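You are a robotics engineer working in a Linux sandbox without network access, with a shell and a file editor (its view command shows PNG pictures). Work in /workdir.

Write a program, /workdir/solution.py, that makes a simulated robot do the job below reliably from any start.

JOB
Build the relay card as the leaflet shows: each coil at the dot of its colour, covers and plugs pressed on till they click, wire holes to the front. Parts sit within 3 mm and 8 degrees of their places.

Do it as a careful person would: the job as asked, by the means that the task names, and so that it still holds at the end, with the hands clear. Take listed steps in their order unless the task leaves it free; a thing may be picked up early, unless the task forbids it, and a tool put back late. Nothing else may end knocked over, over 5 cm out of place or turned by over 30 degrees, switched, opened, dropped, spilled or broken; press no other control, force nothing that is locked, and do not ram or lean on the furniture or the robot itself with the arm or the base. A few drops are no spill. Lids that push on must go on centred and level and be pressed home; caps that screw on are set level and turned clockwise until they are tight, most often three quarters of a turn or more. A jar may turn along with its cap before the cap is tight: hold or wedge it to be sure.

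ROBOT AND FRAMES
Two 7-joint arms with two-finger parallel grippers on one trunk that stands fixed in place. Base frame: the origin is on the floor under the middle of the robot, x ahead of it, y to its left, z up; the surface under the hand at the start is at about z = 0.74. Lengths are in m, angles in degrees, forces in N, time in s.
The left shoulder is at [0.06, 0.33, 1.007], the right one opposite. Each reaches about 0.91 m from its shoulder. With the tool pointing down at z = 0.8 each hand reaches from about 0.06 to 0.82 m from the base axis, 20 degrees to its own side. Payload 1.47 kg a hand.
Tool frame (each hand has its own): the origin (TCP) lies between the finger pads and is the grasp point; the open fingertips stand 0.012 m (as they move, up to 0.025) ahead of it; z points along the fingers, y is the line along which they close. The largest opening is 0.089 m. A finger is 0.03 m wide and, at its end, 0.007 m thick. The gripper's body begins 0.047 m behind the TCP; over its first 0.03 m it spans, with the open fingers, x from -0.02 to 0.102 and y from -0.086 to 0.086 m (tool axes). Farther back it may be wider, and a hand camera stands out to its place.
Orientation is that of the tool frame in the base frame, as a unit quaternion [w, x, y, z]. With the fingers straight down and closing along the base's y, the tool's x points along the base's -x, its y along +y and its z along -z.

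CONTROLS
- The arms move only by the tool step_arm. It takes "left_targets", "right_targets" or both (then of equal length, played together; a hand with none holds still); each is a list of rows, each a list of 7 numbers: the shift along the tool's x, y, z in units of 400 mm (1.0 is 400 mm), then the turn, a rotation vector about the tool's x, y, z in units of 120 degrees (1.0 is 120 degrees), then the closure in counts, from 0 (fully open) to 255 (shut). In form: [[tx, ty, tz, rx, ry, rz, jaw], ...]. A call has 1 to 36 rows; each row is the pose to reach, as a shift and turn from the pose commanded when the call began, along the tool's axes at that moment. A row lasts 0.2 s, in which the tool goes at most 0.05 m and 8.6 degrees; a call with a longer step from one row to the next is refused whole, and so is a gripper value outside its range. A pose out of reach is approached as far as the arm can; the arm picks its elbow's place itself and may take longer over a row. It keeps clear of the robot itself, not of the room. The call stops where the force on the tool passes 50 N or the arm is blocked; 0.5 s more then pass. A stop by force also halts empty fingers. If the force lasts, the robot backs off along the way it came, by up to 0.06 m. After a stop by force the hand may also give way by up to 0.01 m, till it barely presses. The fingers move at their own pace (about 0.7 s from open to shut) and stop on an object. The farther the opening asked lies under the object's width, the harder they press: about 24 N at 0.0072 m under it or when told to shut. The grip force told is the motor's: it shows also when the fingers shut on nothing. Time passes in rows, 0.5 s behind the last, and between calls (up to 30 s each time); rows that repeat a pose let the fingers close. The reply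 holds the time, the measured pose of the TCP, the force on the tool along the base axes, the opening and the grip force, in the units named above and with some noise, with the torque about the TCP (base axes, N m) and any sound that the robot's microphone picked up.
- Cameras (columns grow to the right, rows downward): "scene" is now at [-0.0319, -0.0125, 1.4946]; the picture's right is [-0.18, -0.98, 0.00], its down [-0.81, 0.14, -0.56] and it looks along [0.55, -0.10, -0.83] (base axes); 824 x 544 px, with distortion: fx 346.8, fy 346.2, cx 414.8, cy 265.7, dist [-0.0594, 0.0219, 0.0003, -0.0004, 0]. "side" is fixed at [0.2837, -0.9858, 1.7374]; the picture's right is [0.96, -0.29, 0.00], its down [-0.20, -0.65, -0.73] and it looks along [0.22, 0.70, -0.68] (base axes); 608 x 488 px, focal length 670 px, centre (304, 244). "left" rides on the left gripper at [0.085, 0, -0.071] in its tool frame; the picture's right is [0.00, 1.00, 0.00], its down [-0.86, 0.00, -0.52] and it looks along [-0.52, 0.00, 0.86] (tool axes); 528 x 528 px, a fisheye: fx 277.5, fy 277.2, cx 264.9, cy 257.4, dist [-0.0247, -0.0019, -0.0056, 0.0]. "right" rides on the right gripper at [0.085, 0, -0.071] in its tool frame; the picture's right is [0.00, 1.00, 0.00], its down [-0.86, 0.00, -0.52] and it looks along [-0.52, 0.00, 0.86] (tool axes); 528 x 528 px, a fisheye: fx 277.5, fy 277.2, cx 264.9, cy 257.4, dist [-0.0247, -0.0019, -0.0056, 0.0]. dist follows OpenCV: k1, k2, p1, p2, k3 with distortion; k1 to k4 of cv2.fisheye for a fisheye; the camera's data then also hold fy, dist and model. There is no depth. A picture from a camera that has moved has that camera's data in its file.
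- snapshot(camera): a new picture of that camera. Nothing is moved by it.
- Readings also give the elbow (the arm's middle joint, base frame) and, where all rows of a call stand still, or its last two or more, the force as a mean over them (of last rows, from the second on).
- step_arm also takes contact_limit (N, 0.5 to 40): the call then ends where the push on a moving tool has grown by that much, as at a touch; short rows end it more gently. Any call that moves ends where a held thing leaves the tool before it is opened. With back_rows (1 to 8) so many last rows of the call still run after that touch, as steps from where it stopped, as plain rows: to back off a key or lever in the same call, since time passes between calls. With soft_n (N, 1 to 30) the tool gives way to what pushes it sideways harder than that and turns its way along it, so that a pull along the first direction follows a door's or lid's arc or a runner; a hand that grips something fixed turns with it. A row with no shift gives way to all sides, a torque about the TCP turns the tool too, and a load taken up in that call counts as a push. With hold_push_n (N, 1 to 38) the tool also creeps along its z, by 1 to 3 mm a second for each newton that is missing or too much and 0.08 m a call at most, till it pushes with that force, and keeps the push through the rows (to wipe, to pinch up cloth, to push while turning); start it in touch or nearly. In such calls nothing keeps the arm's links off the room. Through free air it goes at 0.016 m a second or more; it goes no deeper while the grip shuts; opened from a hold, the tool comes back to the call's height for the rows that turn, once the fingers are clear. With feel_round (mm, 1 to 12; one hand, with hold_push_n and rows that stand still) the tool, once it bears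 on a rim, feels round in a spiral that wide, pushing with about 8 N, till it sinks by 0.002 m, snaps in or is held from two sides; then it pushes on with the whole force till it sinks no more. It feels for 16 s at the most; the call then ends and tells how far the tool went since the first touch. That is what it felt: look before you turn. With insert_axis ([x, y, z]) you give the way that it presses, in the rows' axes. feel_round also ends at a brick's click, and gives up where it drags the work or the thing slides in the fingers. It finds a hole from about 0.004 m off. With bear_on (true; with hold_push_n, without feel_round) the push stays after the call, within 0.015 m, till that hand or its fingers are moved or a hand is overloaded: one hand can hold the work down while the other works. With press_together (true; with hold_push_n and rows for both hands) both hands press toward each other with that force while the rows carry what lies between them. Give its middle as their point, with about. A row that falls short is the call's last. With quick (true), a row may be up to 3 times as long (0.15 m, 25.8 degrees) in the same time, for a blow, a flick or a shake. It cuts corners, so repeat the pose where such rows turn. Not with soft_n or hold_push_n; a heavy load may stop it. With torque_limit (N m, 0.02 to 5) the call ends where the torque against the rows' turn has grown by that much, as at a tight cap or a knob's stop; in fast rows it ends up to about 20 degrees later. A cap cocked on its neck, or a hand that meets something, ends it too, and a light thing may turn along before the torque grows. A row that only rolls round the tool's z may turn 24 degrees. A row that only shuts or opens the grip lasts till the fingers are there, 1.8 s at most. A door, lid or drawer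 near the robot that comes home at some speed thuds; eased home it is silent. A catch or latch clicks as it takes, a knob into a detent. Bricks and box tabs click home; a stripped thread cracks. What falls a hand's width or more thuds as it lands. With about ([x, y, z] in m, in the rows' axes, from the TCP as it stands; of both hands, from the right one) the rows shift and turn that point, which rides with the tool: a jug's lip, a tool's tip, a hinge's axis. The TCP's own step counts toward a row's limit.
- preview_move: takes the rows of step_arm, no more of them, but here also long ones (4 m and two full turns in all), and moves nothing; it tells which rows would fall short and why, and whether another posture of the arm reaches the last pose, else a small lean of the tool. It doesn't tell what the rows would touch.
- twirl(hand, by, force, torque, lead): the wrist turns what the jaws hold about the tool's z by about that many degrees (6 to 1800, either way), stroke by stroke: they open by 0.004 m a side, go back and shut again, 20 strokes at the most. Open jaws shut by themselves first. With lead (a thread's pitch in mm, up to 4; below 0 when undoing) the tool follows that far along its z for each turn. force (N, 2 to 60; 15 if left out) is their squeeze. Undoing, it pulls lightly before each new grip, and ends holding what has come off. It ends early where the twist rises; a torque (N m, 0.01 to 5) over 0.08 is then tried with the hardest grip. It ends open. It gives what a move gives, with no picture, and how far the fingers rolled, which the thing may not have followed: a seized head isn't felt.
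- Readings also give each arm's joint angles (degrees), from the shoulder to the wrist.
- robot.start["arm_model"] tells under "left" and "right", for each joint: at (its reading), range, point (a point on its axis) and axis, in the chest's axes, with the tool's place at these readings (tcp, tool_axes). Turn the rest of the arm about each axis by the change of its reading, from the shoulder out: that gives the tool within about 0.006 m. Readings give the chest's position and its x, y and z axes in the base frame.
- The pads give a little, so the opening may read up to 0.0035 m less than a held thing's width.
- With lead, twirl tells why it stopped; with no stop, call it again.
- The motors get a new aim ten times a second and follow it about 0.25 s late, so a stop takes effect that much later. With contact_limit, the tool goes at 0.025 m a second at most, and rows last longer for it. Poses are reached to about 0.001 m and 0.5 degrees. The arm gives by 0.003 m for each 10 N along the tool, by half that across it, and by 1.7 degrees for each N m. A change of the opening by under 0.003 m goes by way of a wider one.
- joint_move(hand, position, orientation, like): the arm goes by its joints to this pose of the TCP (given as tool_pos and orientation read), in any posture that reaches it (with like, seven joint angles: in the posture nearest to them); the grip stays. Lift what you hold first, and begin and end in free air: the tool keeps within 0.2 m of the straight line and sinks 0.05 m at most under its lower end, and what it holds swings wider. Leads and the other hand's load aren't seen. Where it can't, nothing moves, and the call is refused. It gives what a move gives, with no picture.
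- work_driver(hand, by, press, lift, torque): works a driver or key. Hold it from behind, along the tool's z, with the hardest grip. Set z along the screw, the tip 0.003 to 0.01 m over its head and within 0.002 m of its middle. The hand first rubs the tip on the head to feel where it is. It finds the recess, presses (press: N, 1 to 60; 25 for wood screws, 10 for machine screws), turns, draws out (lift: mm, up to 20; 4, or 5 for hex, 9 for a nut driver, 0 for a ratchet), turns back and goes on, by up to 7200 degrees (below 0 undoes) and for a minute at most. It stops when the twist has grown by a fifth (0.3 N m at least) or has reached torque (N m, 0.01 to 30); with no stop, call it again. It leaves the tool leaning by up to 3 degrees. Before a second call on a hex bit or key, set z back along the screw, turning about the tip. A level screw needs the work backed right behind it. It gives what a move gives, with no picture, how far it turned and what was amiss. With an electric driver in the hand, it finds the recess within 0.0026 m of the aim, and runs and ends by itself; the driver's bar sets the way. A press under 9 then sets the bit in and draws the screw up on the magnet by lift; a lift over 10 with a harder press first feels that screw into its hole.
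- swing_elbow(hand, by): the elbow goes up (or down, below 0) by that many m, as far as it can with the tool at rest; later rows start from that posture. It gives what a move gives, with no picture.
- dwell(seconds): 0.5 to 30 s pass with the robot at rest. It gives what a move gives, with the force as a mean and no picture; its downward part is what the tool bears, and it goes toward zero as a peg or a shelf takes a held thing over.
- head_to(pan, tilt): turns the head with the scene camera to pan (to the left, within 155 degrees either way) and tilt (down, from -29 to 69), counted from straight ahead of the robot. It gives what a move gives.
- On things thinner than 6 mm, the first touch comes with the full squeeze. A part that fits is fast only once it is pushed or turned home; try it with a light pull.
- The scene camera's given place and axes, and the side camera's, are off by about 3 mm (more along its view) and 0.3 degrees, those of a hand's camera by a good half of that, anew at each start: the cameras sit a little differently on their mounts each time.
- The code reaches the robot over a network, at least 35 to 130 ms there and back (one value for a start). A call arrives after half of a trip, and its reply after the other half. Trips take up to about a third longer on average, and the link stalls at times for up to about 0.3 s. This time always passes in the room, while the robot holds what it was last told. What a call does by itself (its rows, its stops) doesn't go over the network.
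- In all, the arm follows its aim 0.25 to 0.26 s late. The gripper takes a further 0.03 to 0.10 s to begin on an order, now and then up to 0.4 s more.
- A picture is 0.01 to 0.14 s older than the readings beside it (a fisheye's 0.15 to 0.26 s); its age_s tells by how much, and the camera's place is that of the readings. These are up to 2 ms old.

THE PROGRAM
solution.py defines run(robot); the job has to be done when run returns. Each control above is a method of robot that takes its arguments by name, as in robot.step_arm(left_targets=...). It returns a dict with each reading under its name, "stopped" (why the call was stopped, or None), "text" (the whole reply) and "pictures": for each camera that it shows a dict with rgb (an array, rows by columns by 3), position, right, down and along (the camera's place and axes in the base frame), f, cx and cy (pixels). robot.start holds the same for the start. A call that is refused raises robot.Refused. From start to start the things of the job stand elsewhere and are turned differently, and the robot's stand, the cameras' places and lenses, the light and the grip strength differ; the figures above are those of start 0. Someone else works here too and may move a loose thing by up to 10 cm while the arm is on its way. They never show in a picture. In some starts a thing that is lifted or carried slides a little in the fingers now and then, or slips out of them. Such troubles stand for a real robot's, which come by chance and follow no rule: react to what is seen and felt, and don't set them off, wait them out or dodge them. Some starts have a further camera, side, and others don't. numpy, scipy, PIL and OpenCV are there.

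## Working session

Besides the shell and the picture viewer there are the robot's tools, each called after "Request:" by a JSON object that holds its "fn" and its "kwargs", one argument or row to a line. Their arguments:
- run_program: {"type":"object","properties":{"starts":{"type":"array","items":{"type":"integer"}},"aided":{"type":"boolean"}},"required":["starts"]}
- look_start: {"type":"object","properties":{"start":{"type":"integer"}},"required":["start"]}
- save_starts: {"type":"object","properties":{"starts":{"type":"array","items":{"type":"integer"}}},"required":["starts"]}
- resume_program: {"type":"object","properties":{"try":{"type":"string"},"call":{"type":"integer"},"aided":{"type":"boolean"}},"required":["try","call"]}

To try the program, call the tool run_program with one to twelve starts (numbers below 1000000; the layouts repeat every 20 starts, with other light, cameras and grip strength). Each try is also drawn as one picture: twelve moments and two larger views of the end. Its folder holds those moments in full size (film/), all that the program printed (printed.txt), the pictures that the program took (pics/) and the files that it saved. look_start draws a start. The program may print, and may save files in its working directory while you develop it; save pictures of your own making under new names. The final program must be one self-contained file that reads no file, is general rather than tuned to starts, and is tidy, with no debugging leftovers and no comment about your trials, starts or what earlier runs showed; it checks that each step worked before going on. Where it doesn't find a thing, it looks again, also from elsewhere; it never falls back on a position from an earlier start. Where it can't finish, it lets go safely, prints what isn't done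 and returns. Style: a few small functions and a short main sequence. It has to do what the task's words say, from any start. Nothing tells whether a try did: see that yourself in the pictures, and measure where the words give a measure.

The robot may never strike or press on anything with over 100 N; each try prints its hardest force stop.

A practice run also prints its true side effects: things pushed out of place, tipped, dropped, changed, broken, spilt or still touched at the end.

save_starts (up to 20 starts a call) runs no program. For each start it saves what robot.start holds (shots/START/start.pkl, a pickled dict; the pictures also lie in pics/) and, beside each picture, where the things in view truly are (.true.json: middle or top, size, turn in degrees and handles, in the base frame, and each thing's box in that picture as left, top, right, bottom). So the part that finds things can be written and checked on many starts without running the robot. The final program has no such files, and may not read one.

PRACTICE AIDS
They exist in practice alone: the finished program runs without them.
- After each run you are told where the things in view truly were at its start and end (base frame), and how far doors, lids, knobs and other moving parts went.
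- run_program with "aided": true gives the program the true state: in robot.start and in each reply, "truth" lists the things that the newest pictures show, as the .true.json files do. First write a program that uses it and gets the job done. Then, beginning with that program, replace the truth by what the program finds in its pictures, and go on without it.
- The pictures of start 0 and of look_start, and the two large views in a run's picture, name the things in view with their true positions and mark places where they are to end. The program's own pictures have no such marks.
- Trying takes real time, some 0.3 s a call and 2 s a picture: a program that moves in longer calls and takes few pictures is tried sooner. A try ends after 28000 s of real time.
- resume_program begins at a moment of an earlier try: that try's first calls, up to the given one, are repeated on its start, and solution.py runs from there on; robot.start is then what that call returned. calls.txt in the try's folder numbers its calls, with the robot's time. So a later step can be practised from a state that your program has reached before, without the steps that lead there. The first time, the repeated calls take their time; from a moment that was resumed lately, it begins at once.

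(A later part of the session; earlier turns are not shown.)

```bash
cd /workdir && ls && cat build.sh && wc -l src/* && cat src/a_geometry.py
```

```text
__pycache__
build.sh
cal3.pkl
cal4.pkl
col.py
col2.py
exlib.py
iktest.py
lib.py
lst.py
lst.txt
meas.py
meas2.py
meas3.py
o1.txt
o2.txt
pics
runs
shots
solution.py
src
start0
t1.py
t_cal.py
t_col.py
t_held.py
t_held2.py
t_maps.py
t_parts.py
t_plan.py
t_plug.py
t_plug2.py
t_spots.py
t_spots2.py
truth.py
v
vw.py
#!/bin/bash
cd /workdir; if [ "$1" = final ]; then cat src/[a-y]_*.py > solution.py; else cat src/*.py > solution.py; fi; python -m py_compile solution.py && wc -l solution.py
  213 src/a_geometry.py
  333 src/b_vision.py
  113 src/c_arm.py
  111 src/d_bench.py
   69 src/e_grasp.py
  131 src/f_job.py
   70 src/z_debug.py
 1040 total
"""Builds the relay card: coils, armatures, covers, then plugs.

Each part is found by fitting its shape to hand camera pictures, gripped where the fingers
have room, measured again in the fingers, set in by feel and checked in a new picture.
Lengths are in mm, angles in degrees, poses are 4 x 4 matrices in the base frame.
"""
import functools
import itertools
from collections import namedtuple

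import cv2
import numpy as np
from numpy.linalg import inv, norm
from scipy.optimize import least_squares
from scipy.spatial.transform import Rotation


# ---------------------------------------------------------------- poses and shapes

def pose(shift=(0, 0, 0), turn=(0, 0, 0)):
    """Pose, or stack of poses, from a shift and a rotation vector."""
    shift, turn = np.broadcast_arrays(np.asarray(shift, float), np.asarray(turn, float))
    T = np.tile(np.eye(4), shift.shape[:-1] + (1, 1))
    T[..., :3, :3] = Rotation.from_rotvec(np.radians(turn)).as_matrix()
    T[..., :3, 3] = shift
    return T


def turn_of(T):
    return Rotation.from_matrix(T[..., :3, :3]).as_rotvec(degrees=True)


def apply(T, points):
    return np.asarray(points) @ T[:3, :3].T + T[:3, 3]


def raised(T, height):
    return pose((0, 0, height)) @ T


def lean_of(T):
    """The angle between a pose's z and the upward vertical."""
    return np.degrees(np.arccos(np.clip(T[..., 2, 2], -1, 1)))


def unit(v):
    return v / (norm(v, axis=-1, keepdims=True) + 1e-9)


def lattice(*axes):
    return np.stack(np.meshgrid(*axes, indexing="ij"), -1).astype(float)


def rectangle(length, width, x=0, y=0):
    return np.array([(-1, -1), (1, -1), (1, 1), (-1, 1)]) * (length / 2, width / 2) + (x, y)


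def circle(radius, x=0, y=0, corners=24):
    angle = np.arange(corners) * 2 * np.pi / corners
    return np.c_[x + radius * np.cos(angle), y + radius * np.sin(angle)]


def at_height(outline, z):
    return np.c_[outline, np.full(len(outline), z)]


def loop(corners):
    return list(zip(corners, np.roll(corners, -1, 0)))


class Prism:
    """An upright convex solid, with the name of its colour if that is telling."""

    def __init__(self, outline, bottom, top, colour=None):
        self.outline, self.colour = outline, colour
        self.foot, self.head = at_height(outline, bottom), at_height(outline, top)
        self.low, self.high = self.foot.min(0), self.head.max(0)
        sides = unit(np.cross(np.roll(self.foot, -1, 0) - self.foot, (0, 0, 1)))
        self.normals = np.vstack([sides, (0, 0, 1), (0, 0, -1)])
        self.offsets = np.r_[(sides * self.foot).sum(1), top, -bottom]

    def lines(self):
        uprights = list(zip(self.foot, self.head)) if len(self.foot) == 4 else []
        return loop(self.foot) + loop(self.head) + uprights

    def patches(self, step):
        """Rows of point, normal and area that tile the surface."""
        def cuts(a, b):
            count = max(1, round(norm(b - a) / step))
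            return np.linspace(a, b, 2 * count + 1)[1::2], norm(b - a) / count
        (xs, dx), (ys, dy), (zs, dz) = map(cuts, self.low, self.high)
        rows = [(*p[:2], z, *n, dz * cuts(a, b)[1]) for (a, b), n in zip(loop(self.foot), self.normals)
                for p in cuts(a, b)[0] for z in zs]
        for x, y in itertools.product(xs, ys):
            if (self.normals[:-2] @ (x, y, 0) < self.offsets[:-2]).all():
                rows += [(x, y, self.high[2], 0, 0, 1, dx * dy), (x, y, self.low[2], 0, 0, -1, dx * dy)]
        return np.array(rows)

    def hides(self, points, eye):
        slope = (eye - points) @ self.normals.T
        crossing = (self.offsets - 0.1 - points @ self.normals.T) / np.where(slope == 0, 1e-9, slope)
        return np.where(slope < 0, crossing, 0).max(1) < np.where(slope >= 0, crossing, 1).min(1)


def boxes(T, prisms):
    """The boxes round some prisms at a pose: for each, the map into its frame and its half size."""
    return np.float32([np.c_[inv(T @ pose((p.low + p.high) / 2))[:3], (p.high - p.low) / 2] for p in prisms])


def gaps(solids, points):
    """How far the nearest of the points is from each box; under 0 if it is inside."""
    local = solids[..., :3] @ np.float32(points).reshape(-1, 3).T + solids[..., 3:4]
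    return (abs(local) - solids[..., 4:]).max(1).min(1)


SIGHTS = unit(np.array([v for v in lattice(*[range(-4, 5)] * 3).reshape(-1, 3) if abs(v).max() == 4]))
COLOURS = ("orange", "purple", "white", "green", "clear")


class Shape:
    """Sample points on the edges and coloured faces of some prisms and of marks on them."""

    def __init__(self, prisms, marks=(), step=2.0, contrast=1.0):
        self.prisms, self.contrast = prisms, contrast
        lines = [(*line, 0) for p in prisms for line in p.lines()]
        lines += [(*line, 1) for mark in marks for line in loop(mark)]
        rows = []
        for a, b, is_mark in lines:
            count = max(1, round(norm(b - a) / step))
            rows += [(*p, *(b - a) / count, is_mark) for p in np.linspace(a, b, 2 * count + 1)[1::2]]
        rows = np.array(rows, np.float32)
        self.edges, self.runs, self.is_mark = rows[:, :3], rows[:, 3:6], rows[:, 6] > 0
        rows = np.array([(*row, COLOURS.index(p.colour)) for p in prisms if p.colour
                         for row in p.patches(1.5 * step)], np.float32).reshape(-1, 8)
        self.areas, self.colours = rows[:, 3:6] * rows[:, 6:7], rows[:, 7].astype(int)
        self.points = np.vstack([self.edges, rows[:, :3]])
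        self.middle = (prisms[0].low + prisms[0].high) / 2
        self.seen_from = np.array([self.visible(self.points, self.middle + 160 * s) for s in SIGHTS])
        lengths, areas = self.weights(SIGHTS)
        self.length, self.area = lengths.sum(1).mean(), areas.sum(1).mean() + 1e-9

    def visible(self, points, eye):
        return ~np.any([p.hides(points, eye) for p in self.prisms], 0)

    def weights(self, sights):
        """Edge length and face area that each sample shows from these directions."""
        seen, count = self.seen_from[(sights @ SIGHTS.T).argmax(1)], len(self.edges)
        lengths = np.sqrt(abs((self.runs ** 2).sum(1) - (sights @ self.runs.T) ** 2))
        return seen[:, :count] * lengths, seen[:, count:] * np.maximum(sights @ self.areas.T, 0)


# ---------------------------------------------------------------- the kit
# The card's frame has its origin in the middle of the board's top and x toward the back.
# A part's frame has its origin under it, and the card's axes once the part is in its seat.

class Kind(Shape):
    """A sort of part: its shape, the box that is gripped and its seat at a relay."""

    def __init__(self, name, prisms, marks, grip, depth, seat, entry, two_way=False, clicks=False, **look):
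        super().__init__(prisms, marks, **look)
        self.name, self.seat, self.two_way, self.clicks = name, seat, two_way, clicks
        self.grip = np.array(grip, float)  # size of the gripped box, which lies round the middle
        self.depth = depth                 # how far the fingertips should pass the middle
        self.entry = entry                 # height over its seat at which it can first touch


def coil(colour):
    flange = np.clip(circle(14.1), (-12, -13), (12, 13))
    winding, foot = ("orange", None) if colour == "white" else (None, colour)
    prisms = [Prism(circle(9.7), 1.4, 17.6, winding), Prism(flange, 17.6, 19, colour), Prism(flange, 0, 1.4, foot)]
    marks = [at_height(rectangle(7.6, 7.6), 19), at_height(rectangle(9.3, 25.6), 19),
             at_height(rectangle(7.6, 7.6), 0)]
    return Kind(colour + " coil", prisms, marks, (24, 26, 19), 1, (14, 0, 8), 20, two_way=True, contrast=0.9 if winding else 1.05)


COILS = {colour: coil(colour) for colour in ("white", "purple")}
ARMATURE = Kind("armature", [Prism(rectangle(12.2, 13.8), 2.7, 12.8, "orange"),
                             Prism(rectangle(31, 21.6, 5.8), 0, 2.7)],
                [at_height(rectangle(3.8, 9.3, 15.5), z) for z in (0, 2.7)],
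                (12, 14, 10), 3.5, (14, 0, 28), 8, contrast=1.2)
COVER = Kind("cover", [Prism(rectangle(45.2, 34.5), 0, 41.6, "clear")], [],
             (46, 35, 42), 0, (19, 0, 4), 37, two_way=True, clicks=True, step=4.0, contrast=0.65)
PLUG = Kind("plug", [Prism(rectangle(14.8, 17.7), 8.2, 24, "green"),
                     Prism(rectangle(7, 14, 1.5), 0, 8.2, "green")],
            [np.roll(at_height(rectangle(3.7, 5, y, 13.8), -7.4), 1, 1) for y in (-5.3, 0, 5.3)]
            + [at_height(circle(1.7, 1, y, 6), 24) for y in (-5.3, 0, 5.3)],
            (15, 18, 16), 5, (-39.5, 0, 0), 8, clicks=True, step=1.7, contrast=0.68)
KINDS = (*COILS.values(), ARMATURE, COVER, PLUG)

RELAYS, DOT_X, MAT_Z, TABLE_Z = (90, 30, -30, -90), -15.5, -3, -12
CARD_HEIGHT = 740 - TABLE_Z
CARD = Shape([Prism(rectangle(110, 260), MAT_Z, 0)]
             + [Prism(rectangle(length, width, x, y), bottom, top) for y in RELAYS
                for length, width, x, bottom, top in [(49, 37.6, 19, 0, 4), (41, 30, 19, 4, 8),
                                                      (7, 7, 14, 8, 28), (2, 20, 29.7, 8, 28),
                                                      (2, 8, 29.7, 28, 36), (13.2, 20, -38, 0, 8)]]
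             + [Prism(rectangle(8, 196, x), MAT_Z, 6) for x in (-59, 59)]
             + [Prism(rectangle(60, 8, 0, y), MAT_Z, 6) for y in (-134, 134)],
             [at_height(circle(8.2, DOT_X, y), 0) for y in RELAYS]
             + [at_height(circle(3.15, x, y, 16), 0) for x in (-49, 49) for y in (-124, 124)], step=10.0)
TRAY = ([Prism(rectangle(280, 600, -40), TABLE_Z - 50, MAT_Z), Prism(rectangle(3000, 3000), -200, TABLE_Z)]
        + [Prism(rectangle(28, 14, -110, y), MAT_Z, 5) for y in (85, 140, 195, 250)]
        + [Prism(rectangle(14, 21, -128.5, y), MAT_Z, 4.5) for y in (-60, -110, -160, -210)]
        + [Prism(rectangle(6.5, 6.5, x, y), MAT_Z, 5) for x in (0, 55) for y in (200, 255)])


class Part(namedtuple("Part", "kind pose score")):
    @property
    def middle(self):
        return apply(self.pose, self.kind.middle)
```

```bash
cd /workdir && cat src/b_vision.py
```

```text
# ---------------------------------------------------------------- pictures

def tip_reach(opening):
    """How far the fingertips stand ahead of the TCP."""
    return np.sqrt(55 ** 2 - (opening / 2 - 9) ** 2) - 30.2


def hand_boxes(opening):
    """Opposite corners, in the tool frame, of the pads, their backs, the knuckles, body and camera."""
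    y, z = opening / 2, tip_reach(opening)
    finger = [((-15, y, z - 38), (15, y + 7, z)), ((-9, y, z - 40), (9, y + 13, z - 6.5)),
              ((-14, y, z - 56), (14, y + 26, z - 39)), ((-9, y, z - 80), (9, min(y + 49, 86), z - 52))]
    fingers = [np.array(box) * (1, side, 1) for box in finger for side in (1, -1)]
    return fingers + [np.array(box) for box in [((-32, -53, -70), (32, 53, -45)),
                                                ((-60, -53, -200), (45, 53, -70)),
                                                ((45, -18, -110), (103, 18, -62))]]


def ramp(value, low, high):
    return np.clip((value - low) / (high - low), 0, 1)


class View:
    """A picture with its camera model and its maps of colours and edges.

    The correction is a shift and turn of the camera and changes of its f, cx and cy.
    """

    def __init__(self, picture, card=None, correction=np.zeros(9), tool=None, opening=None):
        self.picture = picture
        self.mount = pose(np.multiply(picture["position"], 1000),
                          turn_of(np.array([picture[k] for k in ("right", "down", "along")]).T))
        self.correct(correction)
        rgb = picture["rgb"].astype(np.float32)
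        self.valid = np.ones(rgb.shape[:2], np.float32)
        if tool is not None:
            self.mask_hand(tool, opening)
        rgb = cv2.GaussianBlur(rgb / self.grey(rgb, card), (0, 0), 0.55)
        self.map_colours(rgb)
        self.map_edges(rgb)

    def correct(self, correction):
        self.pose, self.lens = self.mount @ pose(correction[:3], correction[3:6]), correction[6:]
        return self

    def pixels(self, local):
        """Pixels of points given in the camera's frame."""
        p, k = self.picture, [float(v) for v in self.picture["dist"]]
        df, du, dv = map(float, self.lens)
        x, y, z = np.moveaxis(local, -1, 0)
        radius = np.hypot(x, y) + 1e-6
        angle = np.arctan2(radius, z)
        if p["model"] != "fisheye":
            angle, k = np.tan(np.minimum(angle, 1.1)), (k[0], k[1], k[4], 0)
        square = angle * angle
        scale = angle * (1 + square * (k[0] + square * (k[1] + square * (k[2] + square * k[3])))) / radius
        return np.stack([p["cx"] + du + (p["f"] + df) * scale * x, p["cy"] + dv + (p["fy"] + df) * scale * y], -1)

    def project(self, points):
        return self.pixels(apply(inv(self.pose), points))

    def sample(self, image, points):
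        """Values of an image at a grid of points of the base frame."""
        return cv2.remap(image, self.project(points).astype(np.float32), None, cv2.INTER_LINEAR)

    def mask_hand(self, tool, opening):
        lit = cv2.medianBlur(self.picture["rgb"].max(2), 9) > 6
        self.valid *= cv2.fillConvexPoly(np.zeros_like(self.valid), cv2.convexHull(cv2.findNonZero(lit * np.uint8(1))), 1)
        for low, high in hand_boxes(opening)[:7]:
            corners = lattice(*np.linspace(low, high, 3).T).reshape(-1, 3)
            outline = cv2.convexHull(self.project(apply(tool, corners)).round().astype(np.int32))
            cv2.fillConvexPoly(self.valid, outline, 0)
        self.valid = cv2.erode(self.valid, np.ones((5, 5)), borderValue=0)

    def grey(self, rgb, card):
        """The colour of the grey mat, or else of the picture's greyest parts."""
        if card is not None:
            mat = apply(card, lattice(range(-170, 100, 10), range(-290, 300, 10), [MAT_Z])[:, :, 0])
            seen = self.sample(self.valid, mat) > 0.99
            seen[10:25, 15:44] = False
            if seen.sum() > 30:
                return np.median(self.sample(rgb, mat)[seen], 0)
        spread = np.ptp(rgb, axis=2) / (rgb.max(2) + 1)
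        return np.median(rgb[(spread < 0.3) & (rgb.max(2) > 60) & (rgb.max(2) < 250)], 0)

    def map_colours(self, rgb):
        r, g, b = np.moveaxis(np.log(cv2.GaussianBlur(rgb, (0, 0), 0.6) + 0.06), -1, 0)
        red, blue, warm, vivid = r - g, b - g, r - b, np.exp(g) - np.exp(np.maximum(r, b))
        around = cv2.morphologyEx(np.maximum(g, 0), cv2.MORPH_OPEN, np.ones((71, 71)))
        self.colours = dict(
            orange=ramp(warm, 0.35, 0.6) * ramp(red, -0.05, 0.05),
            purple=ramp(np.minimum(red, blue), 0.07, 0.2),
            white=ramp(g - around, 0.05, 0.15) * ramp(np.hypot(red, blue), 0.3, 0.2),
            green=ramp(-np.maximum(red, blue), 0.13, 0.24) * (0.68 + 0.32 * ramp(vivid, 0.24, 0.36)),
            clear=ramp(abs(warm), 0.025, 0.055) * ramp(abs(warm + 0.17), 0.47, 0.39)
            * ramp(abs(blue + 0.1), 0.14, 0.09) * ramp(abs(g + 0.3), 0.7, 0.55))
        self.votes = (np.array([self.colours[name] for name in COLOURS]) - 0.5) * self.valid

    def map_edges(self, rgb):
        mixed = rgb @ np.float32([(0.33, 0.5, 1.2), (0.34, -1, 0), (0.33, 0.5, -1.2)])
        self.slopes = [cv2.Scharr(mixed, -1, *order) / 32 for order in ((1, 0), (0, 1))]
        du, dv = self.slopes
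        angle = np.arctan2(2 * (du * dv).sum(2), (du * du - dv * dv).sum(2)) / 2
        strength = 1000 * np.sqrt((du * du + dv * dv).sum(2))
        edges = cv2.Canny(np.int16(strength * np.cos(angle)), np.int16(strength * np.sin(angle)), 14, 24,
                          L2gradient=True) > 0
        self.distances = np.array([cv2.distanceTransform(
            np.uint8(~(edges & (abs(np.sin(angle - i * np.pi / 8)) > 0.92))), cv2.DIST_L2, 3) for i in range(8)])

    def match_edges(self, shape, T, reach):
        """Indices of the shape's edge samples, the pixels of the edges found near them, their normals."""
        index = np.flatnonzero(shape.visible(shape.edges, apply(inv(T), self.pose[:3, 3])))
        at = self.project(apply(T, shape.edges[index]))
        normals = unit(self.project(apply(T, (shape.edges + 0.1 * shape.runs)[index])) - at)[:, ::-1] * (1, -1)
        steps = np.arange(-reach - 0.5, reach + 0.6, 0.5)
        line = np.float32(at[:, None] + steps[:, None] * normals[:, None])
        strength = norm(sum(cv2.remap(slope, line, None, cv2.INTER_CUBIC) * normals[:, None, i:i + 1]
                            for i, slope in enumerate(self.slopes)), axis=2)
        before, here, after = strength[:, :-2], strength[:, 1:-1], strength[:, 2:]
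        peaks = (here > before) & (here >= after) & (here > 0.013)
        best = (peaks * np.sqrt(here) * np.exp(-(steps[1:-1] / reach) ** 2)).argmax(1)
        before, here, after, found = (a[np.arange(len(best)), best] for a in (before, here, after, peaks))
        offset = steps[best + 1] + 0.25 * (after - before) / np.maximum(2 * here - before - after, 1e-9)
        found &= cv2.remap(self.valid, line, None, cv2.INTER_NEAREST).min(1) > 0
        return index[found], (at + offset[:, None] * normals)[found], normals[found]

    def misses(self, shape, T, match):
        index, pixels, normals = match
        return ((self.project(apply(T, shape.edges[index])) - pixels) * normals).sum(1)

    def evidence(self, shape, poses, slack):
        """For each pose: the edge length in view, that found within slack mm, and the vote on its colours."""
        local = np.float32(inv(self.pose) @ np.reshape(poses, (-1, 4, 4)))
        turn, shift = local[:, :3, :3].transpose(0, 2, 1), local[:, None, :3, 3]
        middle = np.float32(shape.middle) @ turn + shift[:, 0]
        lengths, areas = shape.weights(-unit(np.einsum("kij,kj->ki", turn, middle)))
        u, v = np.moveaxis(np.clip(self.pixels(shape.points @ turn + shift) + 0.5, 0,
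                                   np.subtract(self.valid.shape[::-1], 1)).astype(np.int32), -1, 0)
        stretch = self.pixels(middle[0] + np.eye(3, dtype=np.float32)) - self.pixels(middle[0])
        runs, count = shape.runs @ (turn @ stretch), len(shape.edges)
        way = np.rint(np.arctan2(runs[..., 1], runs[..., 0]) * (8 / np.pi)).astype(np.int32) % 8
        off = self.distances[way, v[:, :count], u[:, :count]] / max(slack * norm(stretch) / 1.4, 1.3)
        lengths = lengths * self.valid[v[:, :count], u[:, :count]]
        votes = areas * self.votes[shape.colours, v[:, count:], u[:, count:]]
        return lengths.sum(1), (lengths * np.exp(-off ** 2 / 2)).sum(1), votes.sum(1)


# ---------------------------------------------------------------- fitting shapes to pictures

def agreement(shape, poses, views, slack=0.6):
    """How well edges and colours fit: about 1 for a part in plain sight, under 0 for none."""
    shown, found, votes = np.mean([view.evidence(shape, poses, slack) for view in views], 0)
    return ((found - 0.4 * shown) / shape.length + votes / shape.area) / shape.contrast


def edge_share(shape, poses, views, slack=0.6):
    """The share of the edges in view that the pictures show."""
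    shown, found, _ = np.sum([view.evidence(shape, poses, slack) for view in views], 0)
    return found / (shown + 1)


def nudged(shape, poses, steps, axes):
    """The poses shifted, and turned about the shape's middle, by steps along the given axes."""
    steps = np.asarray(steps)
    change = pose(steps[..., :3] @ axes.T, steps[..., 3:] @ axes.T)
    middle = poses[..., :3, :3] @ shape.middle + poses[..., :3, 3]
    change[..., :3, 3] += middle - np.einsum("...ij,...j->...i", change[..., :3, :3], middle)
    return change @ poses


def climb(shape, seeds, views, spread, axes=np.eye(3)):
    """Improves the most promising seeds by ever smaller random steps; returns the best few."""
    random, slack = np.random.default_rng(0), max(spread[:3])
    scores = agreement(shape, seeds, views, slack)
    for keep, scale in [(20, 1), (14, 0.8), (10, 0.6), (7, 0.45), (5, 0.3), (3, 0.2)]:
        seeds = seeds[np.argsort(-scores)[:keep]]
        brood = min(150, 280 // len(seeds))
        steps = random.normal(size=(len(seeds), brood, 6)) * (random.random((len(seeds), brood, 6)) < 0.6)
        steps[:, 0] = 0
        tries = nudged(shape, np.repeat(seeds, brood, 0), steps.reshape(-1, 6) * spread * scale, axes)
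        scores = agreement(shape, tries, views, slack * scale * 0.8).reshape(-1, brood)
        seeds, scores = tries[np.arange(len(seeds)) * brood + scores.argmax(1)], scores.max(1)
    return seeds[np.argsort(-scores)]


def refine(shape, start, views, freedom=(5, 5, 5, 20, 20, 20), axes=np.eye(3)):
    """Pulls the shape's edges onto those of the pictures, each way as far as its freedom allows."""
    step = np.zeros(6)
    for reach in (3, 2.5, 2, 1.5, 1.5):
        poses = nudged(shape, start, step + 0.01 * np.eye(7, 6, -1), axes)
        matches = [view.match_edges(shape, poses[0], reach) for view in views]
        misses = np.array([np.concatenate([v.misses(shape, T, m) for v, m in zip(views, matches)]) for T in poses])
        slopes, prior, change = (misses[1:] - misses[0]) / 0.01, 1 / np.square(freedom), np.zeros(6)
        for _ in range(3):
            weighted = slopes / (1 + ((misses[0] + change @ slopes) * 3 / reach) ** 2)
            change = -np.linalg.solve(weighted @ slopes.T + np.diag(prior), weighted @ misses[0] + prior * step)
        step += change
    return nudged(shape, start, step, axes)


def aligned(shape, T, direction):
    """The pose turned so that its nearest axis lies along the direction, and the angle that took."""
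    along = direction @ T[:3, :3]
    axis = abs(along).argmax()
    angle = np.degrees(np.arccos(min(abs(along[axis]), 1)))
    turn = unit(np.cross(T[:3, axis] * np.sign(along[axis]), direction)) * angle
    return nudged(shape, T, (0, 0, 0, *turn), np.eye(3)), angle


def settle(kind, T, views):
    """The part refined from a rough pose; one that is nearly level is taken to be level."""
    T = refine(kind, T, views)
    level, lean = aligned(kind, T, np.array([0, 0, 1]))
    if lean < 6:
        T = refine(kind, level, views, (5, 5, 5, 0.001, 0.001, 20))
    return Part(kind, T, agreement(kind, T, views)[0] + 0.03 * (lean < 6) + 0.03 * (T[2, 2] > 0.7))


FACES_DOWN = pose(turn=[(0, 0, 0), (90, 0, 0), (-90, 0, 0), (0, 90, 0), (0, -90, 0), (180, 0, 0)])
YAWS = pose(turn=[(0, 0, yaw) for yaw in range(0, 360, 15)])
LEANS = pose(turn=np.vstack([(0, 0, 0), at_height(circle(24, corners=6), 0)]))


def fit_part(kind, spot, views, faces):
    """The best fit of a part near a spot: standing level, or leaning with one of the faces down."""
    def search(attitudes, lean):
        seeds = pose(spot + [(0, 0, 3), (0, 0, -5)])[:, None] @ attitudes.reshape(-1, 4, 4) @ pose(-kind.middle)
        return climb(kind, seeds.reshape(-1, 4, 4), views, [kind.grip.max() / 12 + 1] * 3 + [lean, lean, 8])[:2]

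    rough = np.vstack([search(YAWS, 0)] + [search(LEANS[:, None] @ YAWS @ face, 8) for face in faces])
    return max((settle(kind, T, views) for T in rough[np.argsort(-agreement(kind, rough, views))[:6]]),
               key=lambda fit: fit.score)


def find_spots(kind, views, card, area):
    """Places in an area of the card's frame where the views agree on a part's colours."""
    grid = apply(card, lattice(np.arange(*area[0], 2), np.arange(*area[1], 2),
                               kind.middle[2] + np.arange(TABLE_Z, 30, 4.5)))
    width = int(kind.grip.min() / 4) * 2 + 1

    def shares(images, width):
        return np.array([cv2.blur(view.sample(image, grid.reshape(len(grid), -1, 3)).reshape(grid.shape[:3]),
                                  (width, width)) for view, image in zip(views, images)])
    colours = np.array([[ramp(view.colours[p.colour], 0.68, 1) for p in kind.prisms if p.colour] for view in views])
    seen = shares([view.valid for view in views], width) > 0.9
    main, every = (seen * shares(images, width) for images in (colours[:, 0], colours.max(1)))
    twice_seen = np.sort(main, 0)[-2]
    votes = cv2.blur(every.sum(0) / np.maximum(seen.sum(0), 2) * np.minimum(15 * twice_seen, 1) + main.mean(0) / 4,
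                     (width, width))
    for _ in range(12):
        peak = np.unravel_index(votes.argmax(), votes.shape)
        if votes[peak] < 0.42:
            return
        yield grid[peak]
        votes[norm((grid - grid[peak])[..., :2], axis=-1) < 0.75 * kind.grip.max() + 3] = 0


def best_views(views, spot):
    """The three nearest views that show a spot."""
    around = lattice((-8, 0, 8), (-8, 0, 8), [0])[:, :, 0] + spot
    return sorted(views, key=lambda v: norm(v.pose[:3, 3] - spot) - 500 * v.sample(v.valid, around).mean())[:3]


def find_parts(views, card, area, known):
    """The parts in an area of the card's frame, other than those known. Plainly standing ones come first."""
    spots = [(kind, spot) for kind in KINDS for spot in find_spots(kind, views, card, area)]
    ground = boxes(card, [p for p in CARD.prisms + TRAY if (p.high - p.low)[:2].min() > 10])
    parts = list(known)

    def apart(kind, spot):
        return all(norm((spot - p.middle)[:2]) > 0.45 * (kind.grip.min() + p.kind.grip.min()) for p in parts)

    for faces, least in (((), 0.92), (FACES_DOWN, FOUND)):
        fits = [fit_part(kind, spot, best_views(views, spot), faces) for kind, spot in spots if apart(kind, spot)]
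        for fit in sorted(fits, key=lambda part: -part.score):
            if fit.score > least and apart(fit.kind, fit.middle) and gaps(ground, fit.middle).min() > 3:
                parts.append(fit)
    return parts[len(known):]


FOUND = 0.65


def find_card(view, height):
    """The card's rough pose in a picture of the whole table, or None."""
    grid = lattice(range(150, 900, 2), range(-600, 600, 2), [height])[:, :, 0]
    green = np.uint8(view.sample(view.colours["green"] * view.valid, grid) > 0.5)
    outlines = cv2.findContours(cv2.morphologyEx(green, cv2.MORPH_CLOSE, np.ones((7, 7))),
                                cv2.RETR_EXTERNAL, cv2.CHAIN_APPROX_SIMPLE)[0]
    for outline in outlines:
        (v, u), sides, angle = cv2.minAreaRect(outline)
        if 110 < max(sides) < 145 and 38 < min(sides) < 70:
            yaw = -angle + (0 if sides[0] > sides[1] else 90)
            seeds = pose(grid[round(u), round(v)], [(0, 0, yaw), (0, 0, yaw + 180)])
            return climb(CARD, seeds, [view], (4, 4, 0, 0, 0, 1))[0]
    return None


def find_leaflet(view, card):
    """Slabs that lean back from wherever something big and white rises behind the mat."""
    grid = lattice(range(106, 400, 2), range(-500, 500, 2), [TABLE_Z])[:, :, 0]
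    white = np.uint8(view.sample(view.colours["white"], apply(card, grid)) > 0.5)
    white = cv2.morphologyEx(cv2.morphologyEx(white, cv2.MORPH_CLOSE, np.ones((5, 5))), cv2.MORPH_OPEN, np.ones((9, 23)))
    slabs = []
    for column in range(0, white.shape[1], 20):
        rows = np.flatnonzero(white[:, column:column + 20].any(1))
        if len(rows):
            foot = card @ pose(grid[rows[0], column + 10], (0, 18, 0))
            slabs.append(boxes(foot, [Prism(rectangle(100, 44, 35), 0, 300)]))
    return slabs


def calibrate(views, card):
    """The camera's correction and the card's pose, from the card's dots and pads in several views."""
    matches = []
    for view in views:
        T = refine(CARD, climb(CARD, card[None], [view], (4, 4, 1.5, 0, 0, 1))[0], [view], (5, 5, 5, 1, 1, 3))
        match = view.match_edges(CARD, T, 2)
        matches.append([column[CARD.is_mark[match[0]]] for column in match])

    def moved(x):
        return card @ pose(x[9:12], (0, 0, x[12]))

    def misses(x):
        prior = x[:9] / (2, 2, 3, 0.25, 0.25, 0.25, 1, 1, 1)
        return np.concatenate([v.correct(x[:9]).misses(CARD, moved(x), m) for v, m in zip(views, matches)]
                              + [np.repeat(0.1 * prior, 25)])
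    fit = least_squares(misses, least_squares(misses, np.zeros(13), loss="soft_l1").x, loss="cauchy", f_scale=0.3)
    good = len(fit.fun) > 500 and np.percentile(abs(fit.fun), 75) < 0.6
    return (fit.x[:9], moved(fit.x)) if good else None
```

```bash
cd /workdir && cat src/c_arm.py src/d_bench.py
```

```text
# ---------------------------------------------------------------- arms

DOWN, CAMERA, WIDEST = pose(turn=(0, 180, 0)), np.array([85, 0, -71]), 89


class Setback(Exception):
    """A step didn't go as it should."""


@functools.lru_cache
def hand_points(opening):
    """Points all over the hand, closer together on the fingers."""
    grids = [lattice(*map(np.linspace, low, high, np.int32(abs(high - low) / (4 if high[2] > 0 else 14) + 2)))
             for low, high in hand_boxes(opening)]
    return np.vstack([grid.reshape(-1, 3) for grid in grids])


def viewpoint(camera, yaw, tilt=0):
    """The tool's pose that puts its camera at a place, looking ahead along the yaw."""
    return pose(camera, (0, 0, yaw)) @ pose(turn=(0, -tilt, 0)) @ DOWN @ pose(-CAMERA)


class Arm:
    """One arm: its newest readings, its joints' geometry and its moves."""

    def __init__(self, robot, name):
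        self.robot, self.name, self.side = robot, name, 1 if name == "left" else -1
        model = {key: np.array(value) for key, value in robot.start["arm_model"][name].items()}
        self.zero, self.axes = model["at"], model["axis"]
        self.low, self.high = model["range"].T + [(8, 8, 8, 43, 8, 8, 8), (-8, -8, -8, -2, -8, -8, -8)]
        self.pivots, tcp = (1000 * (model[key] + robot.start["chest position"]) for key in ("point", "tcp"))
        self.home = pose(tcp, turn_of(model["tool_axes"].T))
        self.correction, self.asked_opening = np.zeros(9), WIDEST
        self.note(robot.start)

    def note(self, reply):
        def read(key):
            return np.array(reply[f"{self.name}_{key}"])
        turn = Rotation.from_quat(np.roll(read("orientation"), -1)).as_rotvec(degrees=True)
        self.tool, self.joints = pose(1000 * read("tool_pos"), turn), read("joint angles")
        self.opening, self.force = 1000 * read("gripper_width"), read("contact_force")
        return reply

    def forward(self, joints):
        """The tool's pose at these joint angles, and how it changes with each of them."""
        links = pose(self.pivots, self.axes * (joints - self.zero)[:, None]) @ pose(-self.pivots)
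        chain = list(itertools.accumulate(links, np.matmul))
        tool = chain[-1] @ self.home
        axes = np.array([T[:3, :3] @ axis for T, axis in zip(chain, self.axes)])
        levers = tool[:3, 3] - list(map(apply, chain, self.pivots))
        return tool, np.c_[np.radians(np.cross(axes, levers)), axes].T

    def solve(self, target, joints):
        """Joint angles near the given ones that reach a pose well within their limits, or None."""
        for _ in range(30):
            tool, slopes = self.forward(joints)
            miss = np.r_[target[:3, 3] - tool[:3, 3], turn_of(target @ inv(tool))]
            if norm(miss) < 0.3:
                joints = np.r_[joints[:6], (joints[6] + 180) % 360 - 180]
                return joints if ((self.low < joints) & (joints < self.high)).all() else None
            step = slopes.T @ np.linalg.solve(slopes @ slopes.T + 0.01 * np.eye(6), miss)
            joints = joints + step * min(1, 15 / abs(step).max())
        return None

    def posture(self, target):
        """Joint angles that reach a pose with the elbow up, or None."""
        x, y, _ = target[:3, 3] - self.pivots[0]
        bearing = np.degrees(np.arctan2(y, x))
        yaw = np.degrees(np.arctan2(-target[1, 0] - target[0, 1], target[1, 1] - target[0, 0]))
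        return self.solve(target, np.array([-self.side * bearing, 10, 0, 125, 0, 45, self.side * (yaw - bearing) - 180]))

    def move(self, target=None, opening=None, rest=2, **options):
        """Goes straight to a pose, or stays, and rests there for some rows."""
        self.asked_opening = self.asked_opening if opening is None else opening
        change = np.eye(4) if target is None else inv(self.tool) @ target
        shift, turn = change[:3, 3], turn_of(change)
        count = int(max(norm(shift) / 22, norm(turn) / 5)) + 1
        shares = np.r_[np.sin(np.linspace(0, np.pi / 2, count + 1)[1:]) ** 2, np.ones(rest)]
        jaw = round(255 * (1 - self.asked_opening / WIDEST))
        rows = [np.r_[share * shift / 400, share * turn / 120, jaw].tolist() for share in shares]
        return self.note(self.robot.step_arm(**{self.name + "_targets": rows}, **options))

    def travel(self, target, solids, opening=None, load=np.zeros((0, 3))):
        """Goes up, across by the joints and down to a pose, as low as the solids allow."""
        points = np.vstack([hand_points(round(max(self.opening, opening or 0))), load])
        for height in np.array([0, 12, 25, 40, 60, 85, 120, 160, 220]) + min(self.tool[2, 3], target[2, 3]):
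            start, end = (raised(T, max(0, height - T[2, 3])) for T in (self.tool, target))
            first, last = self.solve(start, self.joints), self.posture(end)
            if first is None:
                first = self.joints
            if last is not None and all(gaps(solids, apply(self.forward(joints)[0], points)).min() > 4
                                        for joints in np.linspace(first, last, 20)):
                break
        else:
            raise Setback("there is no free way")
        if start[2, 3] > self.tool[2, 3] + 1 or opening not in (None, self.asked_opening):
            self.check(self.move(start, rest=0))
        x, y, z, w = Rotation.from_matrix(end[:3, :3]).as_quat().tolist()
        self.check(self.note(self.robot.joint_move(hand=self.name, position=(end[:3, 3] / 1000).tolist(),
                                                   orientation=[w, x, y, z], like=last.tolist())))
        self.check(self.move(target, opening))
        if norm((self.tool - target)[:3, 3]) > 8:
            raise Setback("the arm fell short")

    def check(self, reply):
        if reply["stopped"]:
            raise Setback(f"the {self.name} arm stopped: {reply['stopped']}")

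    def look(self, card):
        picture = self.robot.snapshot(camera=self.name)["pictures"][self.name]
        return View(picture, card, self.correction, self.tool, self.opening)


# ---------------------------------------------------------------- the bench

class Bench:
    """What is known of the table: the card, the tall things round it and the parts."""

    def __init__(self, robot):
        self.robot, self.arms = robot, [Arm(robot, "left"), Arm(robot, "right")]
        self.arm, self.card = None, None
        self.loose, self.seated = [], []
        self.tall = boxes(np.eye(4), [Prism(rectangle(150, 150, 60, y), 0, 1100) for y in (330, -330)])

    def solids(self, without=None):
        return np.vstack([self.tall, boxes(self.card, CARD.prisms + TRAY)]
                         + [boxes(p.pose, p.kind.prisms) for p in self.loose + self.seated if p is not without])

    def travel(self, target, opening=None, **load):
        """Takes the working arm to a pose, over everything that lies on the table."""
        low_things = boxes(np.eye(4), [Prism(rectangle(3000, 3000), 0, CARD_HEIGHT + 48)])
        self.arm.travel(target, np.vstack([self.tall, low_things]), opening, **load)

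    def park(self):
        if self.arm:
            self.travel(pose((350, self.arm.side * 480, 1000), (0, 0, self.arm.side * 90)) @ DOWN, 0)
        self.arm = None

    def use(self, arm):
        """Makes an arm the working one, once the other is out of its way."""
        if arm is not self.arm:
            self.park()
            self.arm = arm

    def can_reach(self, tool):
        return self.arm.posture(tool) is not None and gaps(self.tall, apply(tool, hand_points(40))).min() > 10

    def look_from(self, tools):
        views = []
        for tool in filter(self.can_reach, tools):
            self.travel(tool, 0)
            views.append(self.arm.look(self.card))
        return views

    def find_card(self):
        """Finds the card and the leaflet with the head's camera."""
        for arm in self.arms:
            self.use(arm)
        self.park()
        for pan, tilt in ((0, 55), (20, 50), (-20, 50), (0, 65)):
            self.robot.head_to(pan=pan, tilt=tilt)
            picture = self.robot.snapshot(camera="scene")["pictures"]["scene"]
            self.card = find_card(View(picture), CARD_HEIGHT)
            if self.card is not None:
                self.tall = np.vstack([self.tall] + find_leaflet(View(picture, self.card), self.card))
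                return
        raise Setback("the card isn't in sight")

    def measure_card(self, arm):
        """Measures the card, and the errors of a hand's camera, from all sides; returns those views."""
        self.use(arm)
        middle, views = apply(self.card, (-5, 35 * arm.side, 0)), []
        for turn in (0, 25, -20):
            views += self.look_from(
                viewpoint(apply(pose(middle, (0, 0, yaw * arm.side + turn)), camera), yaw * arm.side + turn, tilt)
                for yaw, camera, tilt in [(20, (-50, 0, 165), 0), (90, (-135, 0, 135), 25),
                                          (180, (-45, 0, 165), 0), (260, (-135, 0, 135), 25)])
            result = len(views) > 2 and calibrate(views, self.card)
            if result:
                arm.correction, self.card = result
                return [view.correct(arm.correction) for view in views]
        raise Setback("the card can't be measured")

    def update(self, views, area):
        """Replaces the loose parts in an area of the card's frame by those that the views show."""
        found = find_parts(views, self.card, area, self.seated)

        def elsewhere(part):
            place = apply(inv(self.card), part.middle)
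            inside = all(low + 10 < value < high - 10 for value, (low, high) in zip(place, area))
            return not inside and all(norm(part.middle - new.middle) > 12 for new in found)
        self.loose = list(filter(elsewhere, self.loose)) + found
        return found

    def survey(self, arm, shift=0):
        """Looks over an arm's half of the table."""
        self.use(arm)
        places = [(20, -70), (-150, -70), (-150, 70), (20, 70), (20, 210), (-150, 210)]
        views = self.look_from(viewpoint(apply(self.card, (x + shift / 2, (y + shift) * arm.side, 195)), 90 * arm.side)
                               for x, y in places)
        self.update(views, [(-270, 210), sorted((-20 * arm.side, 440 * arm.side))])

    def look_at(self, spot, attempt=0):
        """Looks closely, from two places, at the parts round a spot; each attempt from another side."""
        yaws = np.roll([90, 180, 45, 135, 0, 270, 225, 315], -attempt) * self.arm.side
        for height, tilt, yaw in itertools.product((152, 185), (0, 25), yaws):
            above = pose((*spot[:2], self.card[2, 3] + height), (0, 0, yaw))
            tools = [viewpoint(apply(above, (-80, aside, 0)), yaw, tilt) for aside in (55, -55)]
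            if all(map(self.can_reach, tools)):
                x, y, _ = apply(inv(self.card), spot)
                tools.sort(key=lambda tool: norm((tool - self.arm.tool)[:3, 3]))
                views = self.look_from(tools)
                return self.update(views, [(x - 55, x + 55), (y - 55, y + 55)]), views
        return [], []


def dot_colours(views, card):
    """The colour of the dot in front of each relay."""
    def purple(y):
        dot = apply(card, lattice(DOT_X + np.arange(-4, 5), y + np.arange(-4, 5), [0])[:, :, 0])
        return max(view.sample(view.colours["purple"] * view.valid, dot).mean() for view in views)
    return ["purple" if purple(y) > 0.5 else "white" for y in RELAYS]
```

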